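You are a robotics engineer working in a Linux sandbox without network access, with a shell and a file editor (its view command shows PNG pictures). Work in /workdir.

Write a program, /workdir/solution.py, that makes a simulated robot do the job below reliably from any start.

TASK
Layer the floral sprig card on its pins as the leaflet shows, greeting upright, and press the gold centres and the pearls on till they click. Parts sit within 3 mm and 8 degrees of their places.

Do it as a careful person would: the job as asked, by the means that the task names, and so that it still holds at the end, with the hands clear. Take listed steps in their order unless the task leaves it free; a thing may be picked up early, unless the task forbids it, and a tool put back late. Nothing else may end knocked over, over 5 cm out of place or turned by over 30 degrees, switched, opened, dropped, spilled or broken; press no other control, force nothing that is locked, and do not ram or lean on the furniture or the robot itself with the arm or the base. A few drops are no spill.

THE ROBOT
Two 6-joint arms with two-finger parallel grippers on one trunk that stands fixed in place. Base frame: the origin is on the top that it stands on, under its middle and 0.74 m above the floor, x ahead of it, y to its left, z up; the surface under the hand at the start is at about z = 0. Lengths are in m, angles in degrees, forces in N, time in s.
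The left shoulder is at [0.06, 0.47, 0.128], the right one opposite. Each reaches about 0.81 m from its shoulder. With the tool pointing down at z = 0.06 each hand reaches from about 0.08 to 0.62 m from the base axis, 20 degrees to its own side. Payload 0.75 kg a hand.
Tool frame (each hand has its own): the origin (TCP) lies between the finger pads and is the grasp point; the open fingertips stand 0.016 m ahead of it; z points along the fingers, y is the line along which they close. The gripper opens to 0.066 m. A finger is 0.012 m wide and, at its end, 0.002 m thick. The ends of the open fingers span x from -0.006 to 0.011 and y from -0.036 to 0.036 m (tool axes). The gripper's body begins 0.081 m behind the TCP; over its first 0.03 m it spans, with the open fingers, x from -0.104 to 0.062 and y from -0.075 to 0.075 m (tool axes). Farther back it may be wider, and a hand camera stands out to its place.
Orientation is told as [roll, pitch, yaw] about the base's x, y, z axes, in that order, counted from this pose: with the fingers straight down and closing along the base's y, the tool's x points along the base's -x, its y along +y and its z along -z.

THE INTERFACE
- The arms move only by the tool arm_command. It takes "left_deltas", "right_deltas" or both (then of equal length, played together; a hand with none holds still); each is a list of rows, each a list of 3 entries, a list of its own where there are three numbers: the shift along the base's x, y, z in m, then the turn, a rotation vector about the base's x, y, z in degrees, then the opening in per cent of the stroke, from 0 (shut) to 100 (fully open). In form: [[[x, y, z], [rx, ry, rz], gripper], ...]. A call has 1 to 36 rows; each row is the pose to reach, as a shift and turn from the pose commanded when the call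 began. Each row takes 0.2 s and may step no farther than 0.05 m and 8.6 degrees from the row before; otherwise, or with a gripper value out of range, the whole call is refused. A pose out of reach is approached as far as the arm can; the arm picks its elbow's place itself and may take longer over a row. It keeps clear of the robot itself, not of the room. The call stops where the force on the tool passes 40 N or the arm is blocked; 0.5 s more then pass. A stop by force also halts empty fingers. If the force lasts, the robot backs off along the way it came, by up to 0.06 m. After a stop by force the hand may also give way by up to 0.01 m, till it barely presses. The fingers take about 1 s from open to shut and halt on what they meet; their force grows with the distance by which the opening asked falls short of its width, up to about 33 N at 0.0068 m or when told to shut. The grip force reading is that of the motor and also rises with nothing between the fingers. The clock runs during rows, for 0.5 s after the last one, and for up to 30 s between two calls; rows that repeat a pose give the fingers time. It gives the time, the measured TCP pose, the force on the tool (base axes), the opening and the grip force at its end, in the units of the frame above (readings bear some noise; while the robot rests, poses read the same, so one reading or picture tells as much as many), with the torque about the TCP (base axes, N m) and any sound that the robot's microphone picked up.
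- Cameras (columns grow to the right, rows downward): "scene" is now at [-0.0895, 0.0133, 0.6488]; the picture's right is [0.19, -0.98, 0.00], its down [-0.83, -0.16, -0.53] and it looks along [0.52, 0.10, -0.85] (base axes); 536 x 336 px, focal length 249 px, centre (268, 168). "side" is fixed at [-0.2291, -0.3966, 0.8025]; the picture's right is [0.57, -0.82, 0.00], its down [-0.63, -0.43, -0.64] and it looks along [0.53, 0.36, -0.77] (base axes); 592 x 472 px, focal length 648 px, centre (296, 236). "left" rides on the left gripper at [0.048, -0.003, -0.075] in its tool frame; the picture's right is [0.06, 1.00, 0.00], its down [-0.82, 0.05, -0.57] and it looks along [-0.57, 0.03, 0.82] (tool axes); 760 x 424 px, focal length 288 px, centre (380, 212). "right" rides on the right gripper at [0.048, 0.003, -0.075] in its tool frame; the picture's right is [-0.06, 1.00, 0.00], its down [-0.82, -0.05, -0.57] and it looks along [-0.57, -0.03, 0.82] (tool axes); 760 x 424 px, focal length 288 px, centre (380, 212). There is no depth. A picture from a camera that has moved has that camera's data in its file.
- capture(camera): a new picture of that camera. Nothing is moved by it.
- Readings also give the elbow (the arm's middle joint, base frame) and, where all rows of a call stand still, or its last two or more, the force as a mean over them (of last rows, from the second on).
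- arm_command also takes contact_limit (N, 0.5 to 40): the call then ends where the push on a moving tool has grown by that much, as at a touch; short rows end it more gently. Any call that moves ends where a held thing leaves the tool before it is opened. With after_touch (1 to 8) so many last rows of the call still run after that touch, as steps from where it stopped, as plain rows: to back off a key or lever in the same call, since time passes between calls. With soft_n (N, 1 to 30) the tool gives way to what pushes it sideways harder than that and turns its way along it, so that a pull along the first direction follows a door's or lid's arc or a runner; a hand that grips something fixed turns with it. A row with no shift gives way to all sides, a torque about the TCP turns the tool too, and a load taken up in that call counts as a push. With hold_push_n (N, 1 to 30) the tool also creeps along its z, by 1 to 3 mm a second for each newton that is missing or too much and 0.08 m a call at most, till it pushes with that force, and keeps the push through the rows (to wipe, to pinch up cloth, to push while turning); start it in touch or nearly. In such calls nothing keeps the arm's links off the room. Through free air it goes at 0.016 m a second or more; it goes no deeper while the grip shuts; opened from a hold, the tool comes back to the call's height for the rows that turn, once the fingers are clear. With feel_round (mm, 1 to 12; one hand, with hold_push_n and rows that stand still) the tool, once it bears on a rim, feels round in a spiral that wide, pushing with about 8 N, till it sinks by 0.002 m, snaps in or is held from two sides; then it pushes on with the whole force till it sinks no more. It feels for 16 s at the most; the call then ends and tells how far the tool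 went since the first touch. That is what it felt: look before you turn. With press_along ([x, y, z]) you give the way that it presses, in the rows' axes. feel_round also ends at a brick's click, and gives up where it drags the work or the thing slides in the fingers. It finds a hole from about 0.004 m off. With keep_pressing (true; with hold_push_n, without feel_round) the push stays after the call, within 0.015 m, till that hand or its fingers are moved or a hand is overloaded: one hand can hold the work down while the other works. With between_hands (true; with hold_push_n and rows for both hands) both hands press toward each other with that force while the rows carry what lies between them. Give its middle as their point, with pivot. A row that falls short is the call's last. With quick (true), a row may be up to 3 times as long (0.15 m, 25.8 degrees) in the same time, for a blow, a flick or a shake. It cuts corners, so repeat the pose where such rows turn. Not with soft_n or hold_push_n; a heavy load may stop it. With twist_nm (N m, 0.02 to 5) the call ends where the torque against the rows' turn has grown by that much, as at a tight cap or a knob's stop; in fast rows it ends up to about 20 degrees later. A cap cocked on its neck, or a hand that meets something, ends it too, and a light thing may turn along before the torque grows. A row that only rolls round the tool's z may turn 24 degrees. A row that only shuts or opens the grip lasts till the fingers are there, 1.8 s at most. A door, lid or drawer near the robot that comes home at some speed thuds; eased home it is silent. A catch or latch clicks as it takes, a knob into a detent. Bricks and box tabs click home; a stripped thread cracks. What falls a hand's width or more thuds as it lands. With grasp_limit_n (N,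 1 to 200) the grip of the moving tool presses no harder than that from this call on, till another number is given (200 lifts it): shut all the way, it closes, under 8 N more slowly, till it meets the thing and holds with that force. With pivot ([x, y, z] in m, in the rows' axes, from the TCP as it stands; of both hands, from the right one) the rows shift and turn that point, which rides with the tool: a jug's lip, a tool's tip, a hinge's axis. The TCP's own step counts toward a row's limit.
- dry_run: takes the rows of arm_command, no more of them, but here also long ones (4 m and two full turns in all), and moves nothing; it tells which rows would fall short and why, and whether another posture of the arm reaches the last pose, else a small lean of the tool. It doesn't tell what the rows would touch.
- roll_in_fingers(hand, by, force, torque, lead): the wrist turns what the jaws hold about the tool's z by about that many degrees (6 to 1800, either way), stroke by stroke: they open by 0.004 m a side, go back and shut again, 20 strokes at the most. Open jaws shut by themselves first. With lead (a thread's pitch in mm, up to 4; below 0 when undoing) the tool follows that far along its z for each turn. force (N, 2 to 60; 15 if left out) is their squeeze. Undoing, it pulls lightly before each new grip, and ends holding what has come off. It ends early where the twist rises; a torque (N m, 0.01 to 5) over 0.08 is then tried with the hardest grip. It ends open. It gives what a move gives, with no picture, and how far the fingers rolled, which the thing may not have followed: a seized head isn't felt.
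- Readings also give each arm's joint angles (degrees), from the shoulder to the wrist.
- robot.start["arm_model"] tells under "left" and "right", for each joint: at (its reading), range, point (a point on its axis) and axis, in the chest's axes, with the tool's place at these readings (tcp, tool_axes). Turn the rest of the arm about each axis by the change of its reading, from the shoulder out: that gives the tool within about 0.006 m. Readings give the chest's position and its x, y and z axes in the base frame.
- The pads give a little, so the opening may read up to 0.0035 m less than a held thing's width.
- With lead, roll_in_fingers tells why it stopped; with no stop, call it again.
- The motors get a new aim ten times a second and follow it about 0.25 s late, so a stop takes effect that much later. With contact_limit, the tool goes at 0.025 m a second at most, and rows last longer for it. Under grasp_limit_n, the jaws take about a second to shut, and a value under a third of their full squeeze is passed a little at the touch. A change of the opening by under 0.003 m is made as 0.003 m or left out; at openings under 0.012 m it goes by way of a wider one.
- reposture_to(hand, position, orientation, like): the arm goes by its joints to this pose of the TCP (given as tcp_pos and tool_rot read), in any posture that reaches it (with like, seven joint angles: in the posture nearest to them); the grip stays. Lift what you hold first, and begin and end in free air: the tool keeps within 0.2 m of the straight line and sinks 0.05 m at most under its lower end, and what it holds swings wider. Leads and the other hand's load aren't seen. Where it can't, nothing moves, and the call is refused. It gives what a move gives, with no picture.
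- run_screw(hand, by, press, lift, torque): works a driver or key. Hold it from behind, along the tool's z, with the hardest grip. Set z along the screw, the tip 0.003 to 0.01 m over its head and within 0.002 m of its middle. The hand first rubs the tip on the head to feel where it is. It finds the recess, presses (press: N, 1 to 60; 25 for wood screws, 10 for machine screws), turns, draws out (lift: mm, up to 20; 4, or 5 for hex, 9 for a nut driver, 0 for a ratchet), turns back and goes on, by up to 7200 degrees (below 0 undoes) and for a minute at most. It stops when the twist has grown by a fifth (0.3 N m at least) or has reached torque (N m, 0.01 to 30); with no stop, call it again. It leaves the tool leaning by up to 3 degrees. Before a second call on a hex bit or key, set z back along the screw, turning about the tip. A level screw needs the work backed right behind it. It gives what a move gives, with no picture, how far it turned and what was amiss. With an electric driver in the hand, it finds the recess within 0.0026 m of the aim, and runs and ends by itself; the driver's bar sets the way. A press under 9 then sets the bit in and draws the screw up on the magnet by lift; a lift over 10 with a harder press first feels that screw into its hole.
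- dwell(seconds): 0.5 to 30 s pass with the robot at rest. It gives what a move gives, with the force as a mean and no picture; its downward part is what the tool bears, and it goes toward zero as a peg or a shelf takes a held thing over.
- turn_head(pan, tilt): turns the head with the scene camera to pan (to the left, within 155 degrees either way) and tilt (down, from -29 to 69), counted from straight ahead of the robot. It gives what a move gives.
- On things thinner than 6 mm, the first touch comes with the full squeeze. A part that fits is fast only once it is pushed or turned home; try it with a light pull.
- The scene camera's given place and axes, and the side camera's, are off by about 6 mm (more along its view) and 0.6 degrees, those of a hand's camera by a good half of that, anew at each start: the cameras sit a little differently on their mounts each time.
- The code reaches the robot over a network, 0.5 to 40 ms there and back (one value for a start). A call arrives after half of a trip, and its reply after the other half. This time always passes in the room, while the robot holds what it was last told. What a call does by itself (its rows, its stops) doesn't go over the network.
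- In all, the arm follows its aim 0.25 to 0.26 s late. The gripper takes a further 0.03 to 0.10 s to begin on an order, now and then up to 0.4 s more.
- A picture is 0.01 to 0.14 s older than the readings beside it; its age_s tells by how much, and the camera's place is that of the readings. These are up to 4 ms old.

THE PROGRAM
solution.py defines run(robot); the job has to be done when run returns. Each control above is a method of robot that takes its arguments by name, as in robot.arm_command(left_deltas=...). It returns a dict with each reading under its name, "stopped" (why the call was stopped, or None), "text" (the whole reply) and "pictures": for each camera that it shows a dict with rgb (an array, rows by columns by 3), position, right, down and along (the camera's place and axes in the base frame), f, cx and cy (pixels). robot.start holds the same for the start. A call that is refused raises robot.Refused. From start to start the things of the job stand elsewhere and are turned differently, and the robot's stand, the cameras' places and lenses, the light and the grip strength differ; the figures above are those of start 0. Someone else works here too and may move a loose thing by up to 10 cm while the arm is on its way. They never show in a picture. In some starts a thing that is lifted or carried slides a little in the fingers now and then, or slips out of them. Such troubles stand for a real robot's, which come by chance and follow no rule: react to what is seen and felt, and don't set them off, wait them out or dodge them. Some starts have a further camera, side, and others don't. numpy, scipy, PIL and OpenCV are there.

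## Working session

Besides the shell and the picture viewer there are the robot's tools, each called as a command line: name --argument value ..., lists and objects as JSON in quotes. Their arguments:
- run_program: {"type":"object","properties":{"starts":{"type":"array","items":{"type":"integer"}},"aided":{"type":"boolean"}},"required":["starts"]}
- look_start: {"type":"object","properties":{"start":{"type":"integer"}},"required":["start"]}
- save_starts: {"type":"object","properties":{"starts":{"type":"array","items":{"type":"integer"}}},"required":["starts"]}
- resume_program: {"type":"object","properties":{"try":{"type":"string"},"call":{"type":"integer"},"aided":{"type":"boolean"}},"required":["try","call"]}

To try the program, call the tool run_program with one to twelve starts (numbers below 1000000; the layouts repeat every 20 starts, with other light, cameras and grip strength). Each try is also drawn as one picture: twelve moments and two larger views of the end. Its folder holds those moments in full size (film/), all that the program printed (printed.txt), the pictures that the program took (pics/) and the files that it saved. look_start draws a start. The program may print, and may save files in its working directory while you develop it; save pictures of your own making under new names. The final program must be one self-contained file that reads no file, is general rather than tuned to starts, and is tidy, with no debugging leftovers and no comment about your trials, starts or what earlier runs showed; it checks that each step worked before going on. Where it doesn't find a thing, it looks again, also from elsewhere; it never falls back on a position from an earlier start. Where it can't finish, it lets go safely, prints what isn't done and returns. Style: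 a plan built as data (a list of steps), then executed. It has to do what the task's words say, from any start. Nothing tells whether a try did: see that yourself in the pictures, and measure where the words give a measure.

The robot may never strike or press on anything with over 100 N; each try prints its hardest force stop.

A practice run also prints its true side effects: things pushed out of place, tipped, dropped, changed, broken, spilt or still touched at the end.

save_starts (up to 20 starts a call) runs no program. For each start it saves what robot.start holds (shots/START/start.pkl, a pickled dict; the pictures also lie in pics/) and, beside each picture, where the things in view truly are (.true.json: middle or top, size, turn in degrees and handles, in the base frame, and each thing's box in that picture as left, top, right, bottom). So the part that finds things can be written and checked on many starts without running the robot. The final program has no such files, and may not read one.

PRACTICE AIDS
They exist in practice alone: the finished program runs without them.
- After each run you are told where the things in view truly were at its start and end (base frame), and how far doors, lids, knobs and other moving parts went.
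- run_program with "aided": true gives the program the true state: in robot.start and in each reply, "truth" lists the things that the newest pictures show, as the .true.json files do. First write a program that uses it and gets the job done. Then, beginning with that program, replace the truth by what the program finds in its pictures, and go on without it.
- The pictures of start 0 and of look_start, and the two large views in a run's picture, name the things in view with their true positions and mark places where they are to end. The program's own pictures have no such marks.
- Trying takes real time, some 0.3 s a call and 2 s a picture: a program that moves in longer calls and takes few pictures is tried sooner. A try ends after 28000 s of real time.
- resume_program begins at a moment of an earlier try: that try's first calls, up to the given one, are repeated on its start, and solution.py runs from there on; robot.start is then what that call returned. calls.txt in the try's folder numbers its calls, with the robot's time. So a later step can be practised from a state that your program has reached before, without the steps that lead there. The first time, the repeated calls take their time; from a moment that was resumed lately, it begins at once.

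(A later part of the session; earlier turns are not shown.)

View /workdir/v/scenes0.png

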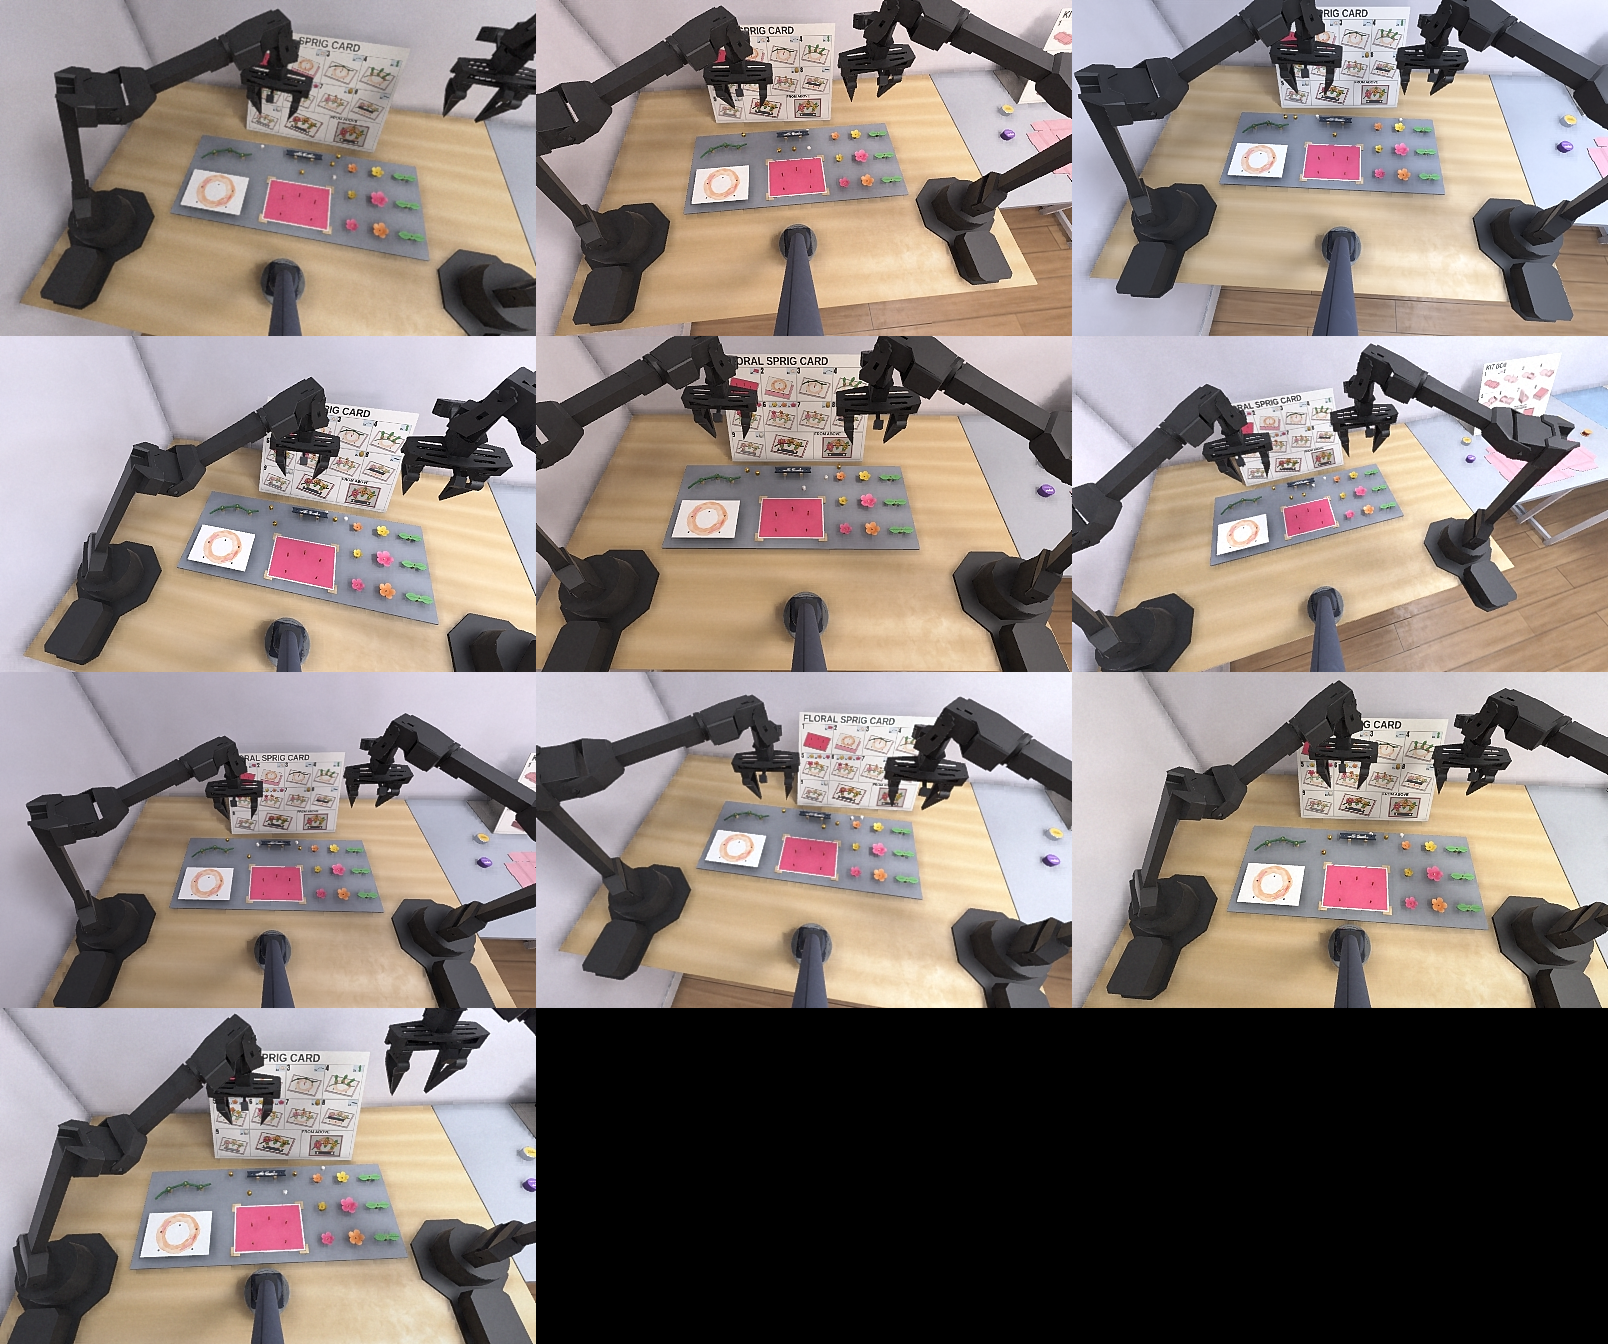

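View /workdir/v/side0.png

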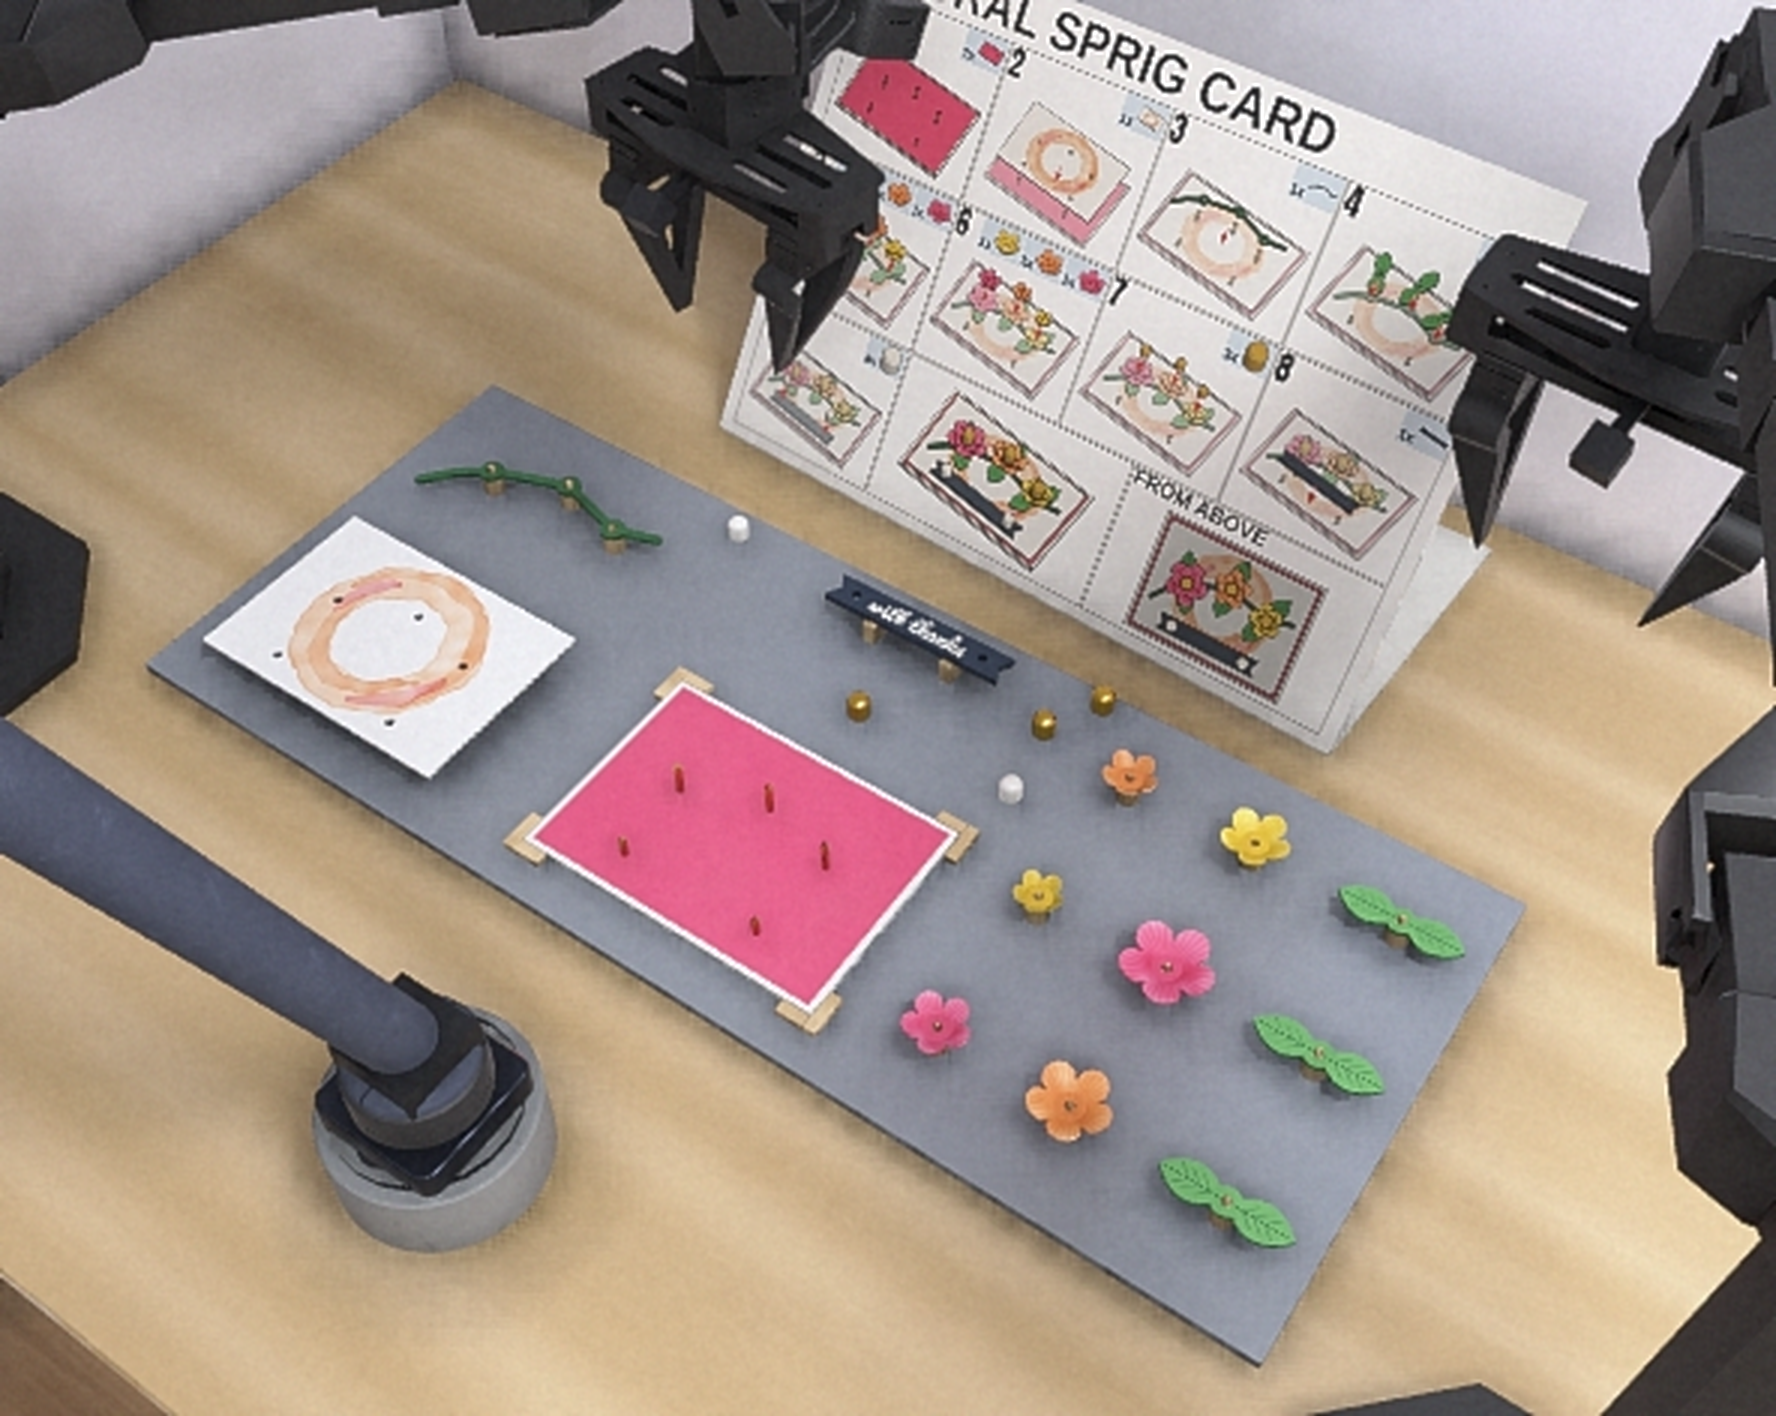

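```bash
cd /workdir; python3 -c "
import json,glob,pickle
for s in range(20):
    th={}
    for c in ['scene','side','left','right']:
        d=json.load(open(f'shots/{s}/pics/000_{c}.true.json'))
        for t in d['things']:
            th[(t['name'],tuple(t['centre']))]=t
    st=pickle.load(open(f'shots/{s}/start.pkl','rb'))
    p=[t for t in th.values() if t['name']=='inked panel'][0]
    ox,oy=p['centre'][0]-0.198,p['centre'][1]-0.22
    print(s,'off',round(ox,3),round(oy,3),p['yaw'],len(th),[ (t['name'][0],round(t['centre'][0]-ox,3),round(t['centre'][1]-oy,3)) for k,t in sorted(th.items()) if t['name'][:4] in('gold','whit')], st['left_tcp_pos'],st['right_tcp_pos'],st['head pan, tilt'], list(st['pictures']), st['pictures']['scene']['f'],st['pictures']['left']['f'], st['chest position'], set(t['yaw'] for t in th.values() if t['name'][:4] not in('gold','whit')))
"
```

```text
0 off 0.0 0.0 -90.0 16 [('g', 0.31, -0.01), ('g', 0.355, -0.097), ('g', 0.387, -0.114), ('w', 0.38, 0.124)] [0.3432, 0.0824, 0.2158] [0.3651, -0.3177, 0.2672] [10.7, 58.1] ['scene', 'right', 'left', 'side'] 249.2 288.5 [-0.0002, 0.0, 0.1282] {-90.0}
1 off 0.0 0.0 -90.0 16 [('g', 0.31, -0.01), ('g', 0.31, 0.04), ('g', 0.385, 0.162), ('w', 0.31, -0.06)] [0.3355, 0.1066, 0.2162] [0.2947, -0.1947, 0.263] [-5.1, 62.2] ['scene', 'right', 'left', 'side'] 221.1 288.5 [-0.0, 0.0001, 0.1282] {-90.0}
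2 off 0.05 0.05 -90.0 16 [('g', 0.31, -0.01), ('g', 0.378, 0.132), ('g', 0.378, 0.167), ('w', 0.385, -0.235)] [0.3408, 0.0923, 0.2371] [0.3728, -0.1865, 0.2167] [2.2, 62.5] ['scene', 'right', 'left', 'side'] 227.4 288.5 [0.0002, 0.0, 0.1281] {-90.0}
3 off 0.0 0.0 -90.0 16 [('g', 0.31, 0.09), ('g', 0.364, -0.09), ('g', 0.367, 0.114), ('w', 0.384, -0.061)] [0.3507, 0.0373, 0.2149] [0.2809, -0.2146, 0.2888] [12.0, 53.5] ['scene', 'right', 'left', 'side'] 240.5 288.5 [-0.0001, -0.0, 0.1281] {-90.0}
4 off 0.05 0.05 -90.0 16 [('g', 0.362, 0.1), ('g', 0.373, 0.133), ('g', 0.388, -0.153), ('w', 0.307, -0.043)] [0.3757, 0.1811, 0.2168] [0.3257, -0.1353, 0.253] [0.1, 58.9] ['scene', 'right', 'left', 'side'] 261.6 288.5 [-0.0001, 0.0001, 0.128] {-90.0}
5 off 0.1 0.0 -90.0 16 [('g', 0.31, -0.01), ('g', 0.31, 0.04), ('g', 0.376, 0.102), ('w', 0.371, -0.108)] [0.3362, 0.1048, 0.2482] [0.3001, -0.1859, 0.2979] [-16.5, 55.9] ['scene', 'right', 'left', 'side'] 203.0 288.5 [-0.0001, -0.0, 0.1279] {-90.0}
6 off 0.0 0.0 -90.0 16 [('g', 0.31, 0.09), ('g', 0.351, -0.101), ('g', 0.385, 0.18), ('w', 0.366, 0.06)] [0.3363, 0.1038, 0.2159] [0.3341, -0.2495, 0.268] [1.8, 53.1] ['scene', 'right', 'left', 'side'] 206.9 288.5 [-0.0001, -0.0001, 0.1281] {-90.0}
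7 off 0.05 0.05 -90.0 16 [('g', 0.326, -0.045), ('g', 0.348, -0.09), ('g', 0.376, 0.104), ('w', 0.378, -0.139)] [0.3196, 0.148, 0.2165] [0.3021, -0.1818, 0.2501] [8.4, 57.7] ['scene', 'right', 'left', 'side'] 226.6 288.5 [0.0001, 0.0001, 0.1279] {-90.0}
8 off -0.05 0.0 -90.0 16 [('g', 0.31, 0.09), ('g', 0.364, 0.077), ('g', 0.376, -0.098), ('w', 0.384, -0.05)] [0.3508, 0.0339, 0.215] [0.3462, -0.2332, 0.2174] [4.7, 57.6] ['scene', 'right', 'left', 'side'] 242.3 288.5 [-0.0001, -0.0, 0.1281] {-90.0}
9 off -0.05 0.0 -90.0 16 [('g', 0.31, 0.04), ('g', 0.368, -0.093), ('g', 0.376, 0.094), ('w', 0.31, -0.06)] [0.3503, 0.0332, 0.2152] [0.3089, -0.2824, 0.3319] [-2.4, 57.7] ['scene', 'right', 'left', 'side'] 257.8 288.5 [-0.0001, -0.0, 0.128] {-90.0}
10 off 0.05 0.0 -90.0 16 [('g', 0.303, -0.048), ('g', 0.31, 0.04), ('g', 0.342, -0.11), ('w', 0.361, 0.084)] [0.3458, 0.066, 0.2153] [0.3437, -0.2359, 0.2174] [10.5, 51.8] ['scene', 'right', 'left', 'side'] 244.4 288.5 [0.0, -0.0001, 0.128] {-90.0}
11 off 0.0 0.0 -90.0 16 [('g', 0.31, -0.01), ('g', 0.375, -0.115), ('g', 0.382, 0.123), ('w', 0.371, 0.055)] [0.2875, 0.0162, 0.215] [0.2883, -0.2049, 0.2947] [3.3, 68.8] ['scene', 'right', 'left', 'side'] 227.4 288.5 [0.0001, 0.0002, 0.1282] {-90.0}
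12 off 0.0 0.0 -90.0 16 [('g', 0.31, -0.01), ('g', 0.374, 0.195), ('g', 0.379, 0.091), ('w', 0.386, -0.22)] [0.3433, 0.0771, 0.2151] [0.2981, -0.189, 0.2684] [-19.2, 51.9] ['scene', 'right', 'left', 'side'] 203.1 288.5 [0.0, 0.0, 0.128] {-90.0}
13 off 0.0 0.0 -90.0 16 [('g', 0.31, -0.01), ('g', 0.31, 0.09), ('g', 0.367, -0.088), ('w', 0.386, -0.18)] [0.348, 0.054, 0.2148] [0.2855, -0.2086, 0.3109] [-13.2, 58.0] ['scene', 'right', 'left', 'side'] 241.0 288.5 [0.0, -0.0, 0.1279] {-90.0}
14 off 0.0 0.0 -90.0 16 [('g', 0.31, 0.04), ('g', 0.373, 0.109), ('g', 0.386, -0.205), ('w', 0.379, -0.102)] [0.2835, 0.052, 0.2669] [0.3468, -0.2318, 0.2565] [4.5, 59.8] ['scene', 'right', 'left', 'side'] 230.7 288.5 [-0.0001, 0.0, 0.1281] {-90.0}
15 off 0.05 0.05 -90.0 16 [('g', 0.31, -0.01), ('g', 0.31, 0.04), ('g', 0.384, 0.084), ('w', 0.387, -0.06)] [0.3189, 0.1509, 0.2164] [0.3712, -0.1895, 0.2166] [14.5, 60.8] ['scene', 'right', 'left', 'side'] 216.4 288.5 [0.0001, 0.0001, 0.128] {-90.0}
16 off 0.0 0.0 -90.0 16 [('g', 0.31, 0.09), ('g', 0.33, -0.065), ('g', 0.366, -0.097), ('w', 0.362, 0.055)] [0.3457, 0.0657, 0.215] [0.3367, -0.2473, 0.2718] [13.9, 68.8] ['scene', 'right', 'left', 'side'] 203.3 288.5 [0.0001, 0.0001, 0.128] {-90.0}
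17 off 0.0 0.0 -90.0 16 [('g', 0.31, 0.09), ('g', 0.38, -0.086), ('g', 0.384, 0.116), ('w', 0.364, 0.061)] [0.3468, 0.0621, 0.2152] [0.3287, -0.2583, 0.2666] [-14.4, 67.7] ['scene', 'right', 'left', 'side'] 251.5 288.5 [0.0, 0.0001, 0.1282] {-90.0}
18 off 0.0 0.0 -90.0 16 [('g', 0.355, -0.116), ('g', 0.378, 0.2), ('g', 0.387, -0.091), ('w', 0.374, 0.096)] [0.3416, 0.0857, 0.2158] [0.3099, -0.17, 0.275] [-13.0, 65.8] ['scene', 'right', 'left', 'side'] 265.8 288.5 [0.0, -0.0001, 0.128] {-90.0}
19 off 0.0 0.0 -90.0 16 [('g', 0.334, -0.092), ('g', 0.375, 0.177), ('g', 0.382, 0.068), ('w', 0.384, -0.163)] [0.3486, 0.0525, 0.2152] [0.2791, -0.2164, 0.3194] [2.0, 68.6] ['scene', 'right', 'left', 'side'] 271.6 288.5 [-0.0, -0.0001, 0.1279] {-90.0}
```

look_start --start 7

```text
clock: 0.0
left_tcp_pos: [0.3196, 0.148, 0.2165]
left_tool_rot: [0.7, 0.6, -0.2]
left_contact_force: [-0.9, -0.1, 0.7]
left_wrist_torque: [-0.01, -0.02, 0.02]
left_width: 0.0661
left_finger_force: 0.1
left_joint angles: [51.1, 11.3, 0.0, 77.7, 0.1, 92.0, 50.8]
left_elbow: [0.1332, 0.379, 0.4111]
right_tcp_pos: [0.3021, -0.1818, 0.2501]
right_tool_rot: [-0.7, 0.5, 0.3]
right_contact_force: [0.0, 0.4, 0.9]
right_wrist_torque: [-0.03, 0.02, 0.0]
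right_width: 0.0661
right_finger_force: 0.0
right_joint angles: [50.0, 4.0, 0.0, 80.9, 0.0, 96.0, 49.7]
right_elbow: [0.112, -0.409, 0.4229]
chest position: [0.0001, 0.0001, 0.1279]
chest axes: [[1.0, 0.0004, 0.0], [-0.0004, 1.0, 0.0], [0.0, 0.0, 1.0]]
head pan, tilt: [8.4, 57.7]
pictures: runs/002_start7/pics/000_scene.png, runs/002_start7/pics/000_right.png, runs/002_start7/pics/000_left.png, runs/002_start7/pics/000_side.png
```

View /workdir/runs/002_start7/pics/000_side.png

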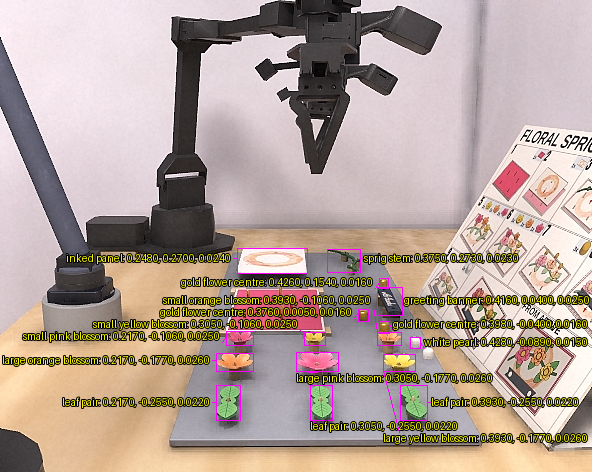

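```bash
cd /workdir; cat shots/7/pics/000_scene.true.json; echo; ls -R runs; cat > solution.py <<'EOF'
import numpy as np, pickle
from scipy.spatial.transform import Rotation as Rot

R0 = np.diag([-1.0, 1.0, -1.0])
def rot_of(rpy): return Rot.from_euler('xyz', rpy, degrees=True).as_matrix() @ R0

def run(robot):
    st = robot.start
    print(st.keys())
    print(st.get('truth'))
    log = []
    def go(hand, p, R, g=100, **kw):
        nonlocal st
        p0, Rc = cmd[hand]
        d = np.array(p) - p0
        rv = Rot.from_matrix(R @ Rc.T).as_rotvec(degrees=True)
        n = int(max(np.linalg.norm(d) / 0.03, np.linalg.norm(rv) / 7, 1)) + 1
        rows = [[(d * k / n).tolist(), (rv * k / n).tolist(), g] for k in range(1, n + 1)]
        st = robot.arm_command(**{hand + '_deltas': rows}, **kw)
        cmd[hand] = (np.array(p, float), R)
        print(hand, np.round(p, 4), st[hand + '_tcp_pos'], st[hand + '_tool_rot'], st[hand+'_contact_force'], st['stopped'], list(st.get('pictures', {})))
        return st
    cmd = {h: (np.array(st[h + '_tcp_pos']), rot_of(st[h + '_tool_rot'])) for h in ('left', 'right')}
    go('right', [0.30, -0.35, 0.25], rot_of([0, 0, 0]))
    print(st['text'])
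    for p, r in [([0.30, 0.0, 0.22], [0, -40, 0]), ([0.34, 0.08, 0.2], [0, -40, 0]), ([0.34, -0.08, 0.2], [0, -40, 0]), ([0.36, -0.08, 0.1], [0, -40, 0]), ([0.36, 0.05, 0.1], [0, -40, 0]),
                 ([0.2, 0.0, 0.15], [0, 0, 0]),([0.2, 0.0, 0.08], [0, 0, 0]),([0.2, 0.22, 0.08], [0, 0, 0]),([0.3, 0.22, 0.08], [0, 0, 0]),([0.32, 0.0, 0.08], [0, 0, 0]),([0.22, -0.2, 0.08], [0, 0, 0])]:
        go('left', p, rot_of(r))
        c = robot.capture(camera='left')
        print(c.keys())
    print(c['text'])
    print(c.get('truth'))
EOF
```

```text
{"time_s": 0.0, "things": [{"name": "inked panel", "centre": [0.248, 0.27, 0.024], "size": [0.164, 0.114, 0.002], "yaw": -90.0, "tilt": 0, "foot_top_z": [0.023, 0.025], "box": [169, 158, 230, 195]}, {"name": "sprig stem", "centre": [0.375, 0.273, 0.023], "size": [0.15, 0.055, 0.003], "yaw": -90.0, "tilt": 0, "foot_top_z": [0.021, 0.024], "box": [188, 139, 233, 149]}, {"name": "leaf pair", "centre": [0.393, -0.255, 0.022], "size": [0.066, 0.019, 0.002], "yaw": -90.0, "tilt": 0, "foot_top_z": [0.021, 0.024], "box": [356, 156, 376, 162]}, {"name": "large pink blossom", "centre": [0.305, -0.177, 0.026], "size": [0.043, 0.044, 0.01], "yaw": -90.0, "tilt": 0, "foot_top_z": [0.021, 0.031], "box": [337, 171, 351, 184]}, {"name": "small pink blossom", "centre": [0.217, -0.106, 0.025], "size": [0.031, 0.032, 0.009], "yaw": -90.0, "tilt": 0, "foot_top_z": [0.021, 0.03], "box": [315, 195, 326, 205]}, {"name": "leaf pair", "centre": [0.305, -0.255, 0.022], "size": [0.066, 0.019, 0.002], "yaw": -90.0, "tilt": 0, "foot_top_z": [0.021, 0.024], "box": [357, 178, 379, 185]}, {"name": "large orange blossom", "centre": [0.217, -0.177, 0.026], "size": [0.038, 0.038, 0.01], "yaw": -90.0, "tilt": 0, "foot_top_z": [0.021, 0.031], "box": [338, 197, 351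, 209]}, {"name": "small orange blossom", "centre": [0.393, -0.106, 0.025], "size": [0.027, 0.028, 0.009], "yaw": -90.0, "tilt": 0, "foot_top_z": [0.021, 0.03], "box": [317, 149, 325, 156]}, {"name": "leaf pair", "centre": [0.217, -0.255, 0.022], "size": [0.066, 0.019, 0.002], "yaw": -90.0, "tilt": 0, "foot_top_z": [0.021, 0.024], "box": [360, 203, 382, 211]}, {"name": "large yellow blossom", "centre": [0.393, -0.177, 0.026], "size": [0.033, 0.034, 0.01], "yaw": -90.0, "tilt": 0, "foot_top_z": [0.021, 0.031], "box": [338, 151, 348, 159]}, {"name": "small yellow blossom", "centre": [0.305, -0.106, 0.025], "size": [0.024, 0.024, 0.009], "yaw": -90.0, "tilt": 0, "foot_top_z": [0.021, 0.03], "box": [317, 171, 324, 178]}, {"name": "greeting banner", "centre": [0.416, 0.04, 0.025], "size": [0.108, 0.018, 0.005], "yaw": -90.0, "tilt": 0, "foot_top_z": [0.023, 0.028], "box": [263, 139, 295, 147]}, {"name": "gold flower centre", "centre": [0.426, 0.154, 0.016], "size": [0.013, 0.013, 0.014], "yaw": -171.0, "tilt": 0, "foot_top_z": [0.009, 0.023]}, {"name": "gold flower centre", "centre": [0.376, 0.005, 0.016], "size": [0.013, 0.013, 0.014], "yaw": 119.0, "tilt": 0, "foot_top_z": [0.009, 0.023]}, {"name": "gold flower centre", "centre": [0.398, -0.04, 0.016], "size": [0.013, 0.013, 0.014], "yaw": -2.0, "tilt": 0, "foot_top_z": [0.009, 0.023]}, {"name": "white pearl", "centre": [0.428, -0.089, 0.015], "size": [0.012, 0.012, 0.012], "yaw": 160.0, "tilt": 0, "foot_top_z": [0.009, 0.021]}]}
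runs:
002_start7

runs/002_start7:
pics

runs/002_start7/pics:
000_left.json
000_left.png
000_right.json
000_right.png
000_scene.json
000_scene.png
000_side.json
000_side.png
```

run_program --starts '[0]' --aided true

```text
start 0: the program ran to its end; ended at 19 s after 23 calls; force stops 0; side effects: none; picture: runs/003_start0/film.png
truly, at the start (base frame, m): inked panel middle [0.198, 0.22, 0.024], turned -90.0 degrees; sprig stem middle [0.325, 0.223, 0.023], turned -90.0 degrees; leaf pair middle [0.343, -0.305, 0.022], turned -90.0 degrees; large pink blossom middle [0.255, -0.227, 0.026], turned -90.0 degrees; small pink blossom middle [0.167, -0.156, 0.025], turned -90.0 degrees; leaf pair middle [0.255, -0.305, 0.022], turned -90.0 degrees; large orange blossom middle [0.167, -0.227, 0.026], turned -90.0 degrees; small orange blossom middle [0.343, -0.156, 0.025], turned -90.0 degrees; leaf pair middle [0.167, -0.305, 0.022], turned -90.0 degrees; large yellow blossom middle [0.343, -0.227, 0.026], turned -90.0 degrees; small yellow blossom middle [0.255, -0.156, 0.025], turned -90.0 degrees; greeting banner middle [0.366, -0.01, 0.025], turned -90.0 degrees; gold flower centre middle [0.355, -0.097, 0.016], turned 70.0 degrees; gold flower centre middle [0.387, -0.114, 0.016], turned -179.0 degrees; gold flower centre middle [0.31, -0.01, 0.016], turned -90.0 degrees; white pearl middle [0.38, 0.124, 0.015], turned 123.0 degrees
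truly, at the end (base frame, m): inked panel middle [0.198, 0.22, 0.024], turned -90.0 degrees; sprig stem middle [0.325, 0.223, 0.023], turned -90.0 degrees; leaf pair middle [0.343, -0.305, 0.022], turned -90.0 degrees; large pink blossom middle [0.255, -0.227, 0.026], turned -90.0 degrees; small pink blossom middle [0.167, -0.156, 0.025], turned -90.0 degrees; leaf pair middle [0.255, -0.305, 0.022], turned -90.0 degrees; large orange blossom middle [0.167, -0.227, 0.026], turned -90.0 degrees; small orange blossom middle [0.343, -0.156, 0.025], turned -90.0 degrees; leaf pair middle [0.167, -0.305, 0.022], turned -90.0 degrees; large yellow blossom middle [0.343, -0.227, 0.026], turned -90.0 degrees; small yellow blossom middle [0.255, -0.156, 0.025], turned -90.0 degrees; greeting banner middle [0.366, -0.01, 0.025], turned -90.0 degrees; gold flower centre middle [0.355, -0.097, 0.016], turned 70.0 degrees; gold flower centre middle [0.387, -0.114, 0.016], turned -179.0 degrees; gold flower centre middle [0.31, -0.01, 0.016], turned -90.0 degrees; white pearl middle [0.38, 0.124, 0.015], turned 123.0 degrees
.0756, 0.0793] [0.0, -0.3, -0.4] [-3.9, 10.4, 0.4] None []
dict_keys(['stopped', 'text', 'taken', 'truth', 'pictures'])
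taken
[{'name': 'inked panel', 'centre': [0.198, 0.22, 0.024], 'size': [0.164, 0.114, 0.002], 'yaw': -90.0, 'tilt': 0, 'foot_top_z': [0.023, 0.025]}, {'name': 'sprig stem', 'centre': [0.325, 0.223, 0.023], 'size': [0.15, 0.055, 0.003], 'yaw': -90.0, 'tilt': 0, 'foot_top_z': [0.021, 0.024]}, {'name': 'leaf pair', 'centre': [0.343, -0.305, 0.022], 'size': [0.066, 0.019, 0.002], 'yaw': -90.0, 'tilt': 0, 'foot_top_z': [0.021, 0.024]}, {'name': 'large pink blossom', 'centre': [0.255, -0.227, 0.026], 'size': [0.043, 0.044, 0.01], 'yaw': -90.0, 'tilt': 0, 'foot_top_z': [0.021, 0.031]}, {'name': 'small pink blossom', 'centre': [0.167, -0.156, 0.025], 'size': [0.031, 0.032, 0.009], 'yaw': -90.0, 'tilt': 0, 'foot_top_z': [0.021, 0.03]}, {'name': 'leaf pair', 'centre': [0.255, -0.305, 0.022], 'size': [0.066, 0.019, 0.002], 'yaw': -90.0, 'tilt': 0, 'foot_top_z': [0.021, 0.024]}, {'name': 'large orange blossom', 'centre': [0.167, -0.227, 0.026], 'size': [0.038, 0.038, 0.01], 'yaw': -90.0, 'tilt': 0, 'foot_top_z': [0.021, 0.031]}, {'name': 'small orange blossom', 'centre': [0.343, -0.156, 0.025], 'size': [0.027, 0.028, 0.009], 'yaw': -90.0, 'tilt': 0, 'foot_top_z': [0.021, 0.03]}, {'name': 'leaf pair', 'centre': [0.167, -0.305, 0.022], 'size': [0.066, 0.019, 0.002], 'yaw': -90.0, 'tilt': 0, 'foot_top_z': [0.021, 0.024]}, {'name': 'large yellow blossom', 'centre': [0.343, -0.227, 0.026], 'size': [0.033, 0.034, 0.01], 'yaw': -90.0, 'tilt': 0, 'foot_top_z': [0.021, 0.031]}, {'name': 'small yellow blossom', 'centre': [0.255, -0.156, 0.025], 'size': [0.024, 0.024, 0.009], 'yaw': -90.0, 'tilt': 0, 'foot_top_z': [0.021, 0.03]}, {'name': 'greeting banner', 'centre': [0.366, -0.01, 0.025], 'size': [0.108, 0.018, 0.005], 'yaw': -90.0, 'tilt': 0, 'foot_top_z': [0.023, 0.028]}, {'name': 'gold flower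 centre', 'centre': [0.355, -0.097, 0.016], 'size': [0.013, 0.013, 0.014], 'yaw': 70.0, 'tilt': 0, 'foot_top_z': [0.009, 0.023]}, {'name': 'gold flower centre', 'centre': [0.387, -0.114, 0.016], 'size': [0.013, 0.013, 0.014], 'yaw': -179.0, 'tilt': 0, 'foot_top_z': [0.009, 0.023]}, {'name': 'gold flower centre', 'centre': [0.31, -0.01, 0.016], 'size': [0.013, 0.013, 0.014], 'yaw': -90.0, 'tilt': 0, 'foot_top_z': [0.009, 0.023]}, {'name': 'white pearl', 'centre': [0.38, 0.124, 0.015], 'size': [0.012, 0.012, 0.012], 'yaw': 123.0, 'tilt': 0, 'foot_top_z': [0.009, 0.021]}]
```

```bash
cd /workdir; ls -R runs/003_start0 | head -70; cut -c1-250 runs/003_start0/printed.txt; cat runs/003_start0/calls.txt | cut -c1-150| head
```

```text
runs/003_start0:
calls.txt
film
film.png
pics
printed.txt
solution.py

runs/003_start0/film:
00_0s.png
01_0s.png
02_6s.png
03_6s.png
04_6s.png
05_12s.png
06_12s.png
07_17s.png
08_17s.png
09_17s.png
10_19s.png
11_19s.png

runs/003_start0/pics:
000_left.json
000_left.png
000_right.json
000_right.png
000_scene.json
000_scene.png
000_side.json
000_side.png
003_left.json
003_left.png
005_left.json
005_left.png
008_left.json
008_left.png
010_left.json
010_left.png
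012_left.json
012_left.png
014_left.json
014_left.png
017_left.json
017_left.png
019_left.json
019_left.png
021_left.json
021_left.png
024_left.json
024_left.png
026_left.json
026_left.png
dict_keys(['stopped', 'text', 'clock', 'left_tcp_pos', 'left_tool_rot', 'left_contact_force', 'left_wrist_torque', 'left_width', 'left_finger_force', 'left_joint angles', 'left_elbow', 'right_tcp_pos', 'right_tool_rot', 'right_contact_force', 'right_
[{'name': 'inked panel', 'centre': [0.198, 0.22, 0.024], 'size': [0.164, 0.114, 0.002], 'yaw': -90.0, 'tilt': 0, 'foot_top_z': [0.023, 0.025]}, {'name': 'sprig stem', 'centre': [0.325, 0.223, 0.023], 'size': [0.15, 0.055, 0.003], 'yaw': -90.0, 'tilt'
right [ 0.3  -0.35  0.25] [0.3014, -0.3495, 0.2503] [-0.1, 0.3, 0.2] [6.1, 4.5, 5.8] None []
clock: 1.1
left_tcp_pos: [0.3432, 0.0822, 0.2158]
left_tool_rot: [0.7, 0.5, -0.3]
left_contact_force: [-1.3, 3.0, -3.3]
left_wrist_torque: [-0.23, -0.15, 0.02]
left_width: 0.0661
left_finger_force: 0.0
left_joint angles: [53.9, 26.3, 0.0, 55.0, 0.1, 99.5, 53.5]
left_elbow: [0.17, 0.319, 0.3699]
right_tcp_pos: [0.3014, -0.3495, 0.2503]
right_tool_rot: [-0.1, 0.3, 0.2]
right_contact_force: [6.1, 4.5, 5.8]
right_wrist_torque: [-0.1, 0.3, -0.02]
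right_width: 0.0661
right_finger_force: 0.1
right_joint angles: [26.5, -16.6, 0.0, 103.2, 0.1, 93.7, 26.3]
right_elbow: [0.034, -0.4831, 0.4329]
right joints allow a turn about the tool's z of: [140.0, -200.0]
chest position: [-0.0002, 0.0, 0.1282]
chest axes: [[1.0, 0.0, 0.0], [0.0, 1.0, 0.0], [0.0, 0.0, 1.0]]
head pan, tilt: [10.7, 58.1]
left [0.3  0.   0.22] [0.2964, -0.0015, 0.225] [-0.1, -39.9, -0.7] [0.7, -0.2, 4.2] None []
dict_keys(['stopped', 'text', 'taken', 'truth', 'pictures'])
left [0.34 0.08 0.2 ] [0.339, 0.0781, 0.195] [1.2, -39.7, -1.1] [4.0, -14.2, 1.2] None []
dict_keys(['stopped', 'text', 'taken', 'truth', 'pictures'])
left [ 0.34 -0.08  0.2 ] [0.3382, -0.0742, 0.197] [0.6, -40.1, -1.3] [-1.7, 8.1, 1.1] None []
dict_keys(['stopped', 'text', 'taken', 'truth', 'pictures'])
left [ 0.36 -0.08  0.1 ] [0.3568, -0.074, 0.0911] [1.5, -39.6, -1.7] [5.8, -19.9, 0.9] None []
dict_keys(['stopped', 'text', 'taken', 'truth', 'pictures'])
left [0.36 0.05 0.1 ] [0.3583, 0.0551, 0.0924] [1.5, -39.6, -1.5] [5.3, -14.7, -2.8] None []
dict_keys(['stopped', 'text', 'taken', 'truth', 'pictures'])
left [0.2  0.   0.15] [0.1997, 0.0069, 0.1502] [0.0, -0.9, -0.2] [-4.4, 15.2, -4.1] None []
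dict_keys(['stopped', 'text', 'taken', 'truth', 'pictures'])
left [0.2  0.   0.08] [0.1997, 0.0055, 0.086] [-0.4, -0.8, -0.3] [-0.6, -2.1, 4.8] None []
dict_keys(['stopped', 'text', 'taken', 'truth', 'pictures'])
left [0.2  0.22 0.08] [0.199, 0.2248, 0.0848] [0.2, -0.4, -0.1] [4.8, -9.4, -0.2] None []
dict_keys(['stopped', 'text', 'taken', 'truth', 'pictures'])
left [0.3  0.22 0.08] [0.2963, 0.2304, 0.0835] [-0.3, -0.4, 0.0] [-6.4, 7.0, -1.8] None []
dict_keys(['stopped', 'text', 'taken', 'truth', 'pictures'])
left [0.32 0.   0.08] [0.317, 0.0088, 0.0811] [-0.1, -0.2, -0.3] [-8.2, 15.3, -2.3] None []
dict_keys(['stopped', 'text', 'taken', 'truth', 'pictures'])
left [ 0.22 -0.2   0.08] [0.2751, -0.0756, 0.0793] [0.0, -0.3, -0.4] [-3.9, 10.4, 0.4] None []
dict_keys(['stopped', 'text', 'taken', 'truth', 'pictures'])
taken
[{'name': 'inked panel', 'centre': [0.198, 0.22, 0.024], 'size': [0.164, 0.114, 0.002], 'yaw': -90.0, 'tilt': 0, 'foot_top_z': [0.023, 0.025]}, {'name': 'sprig stem', 'centre': [0.325, 0.223, 0.023], 'size': [0.15, 0.055, 0.003], 'yaw': -90.0, 'tilt'
1 1.1 s arm_command
2 2.9 s arm_command
3 2.9 s capture
4 4.2 s arm_command
5 4.2 s capture
6 6.0 s arm_command
7 6.0 s capture
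8 7.3 s arm_command
9 7.3 s capture
10 8.9 s arm_command
```

```bash
cd /workdir; cat > mont.py <<'EOF'
import sys
from PIL import Image
def mont(files,out,cols=2,scale=1.0,rot=True,crop=None):
    ims=[]
    for f in files:
        i=Image.open(f).convert('RGB')
        if crop: i=i.crop(crop)
        if rot: i=i.rotate(180)
        if scale!=1: i=i.resize((int(i.width*scale),int(i.height*scale)),Image.LANCZOS)
        ims.append(i)
    w=max(i.width for i in ims);h=max(i.height for i in ims)
    W=Image.new('RGB',(w*cols,h*((len(ims)+cols-1)//cols)))
    for j,i in enumerate(ims): W.paste(i,((j%cols)*w,(j//cols)*h))
    W.save(out)
EOF
python3 -c "
from mont import *
import glob
f=sorted(glob.glob('runs/003_start0/pics/*_left.png'))[1:]
mont(f[:5],'v/a.png',2); mont(f[5:],'v/b.png',2)
"
```

```text
(no output)
```

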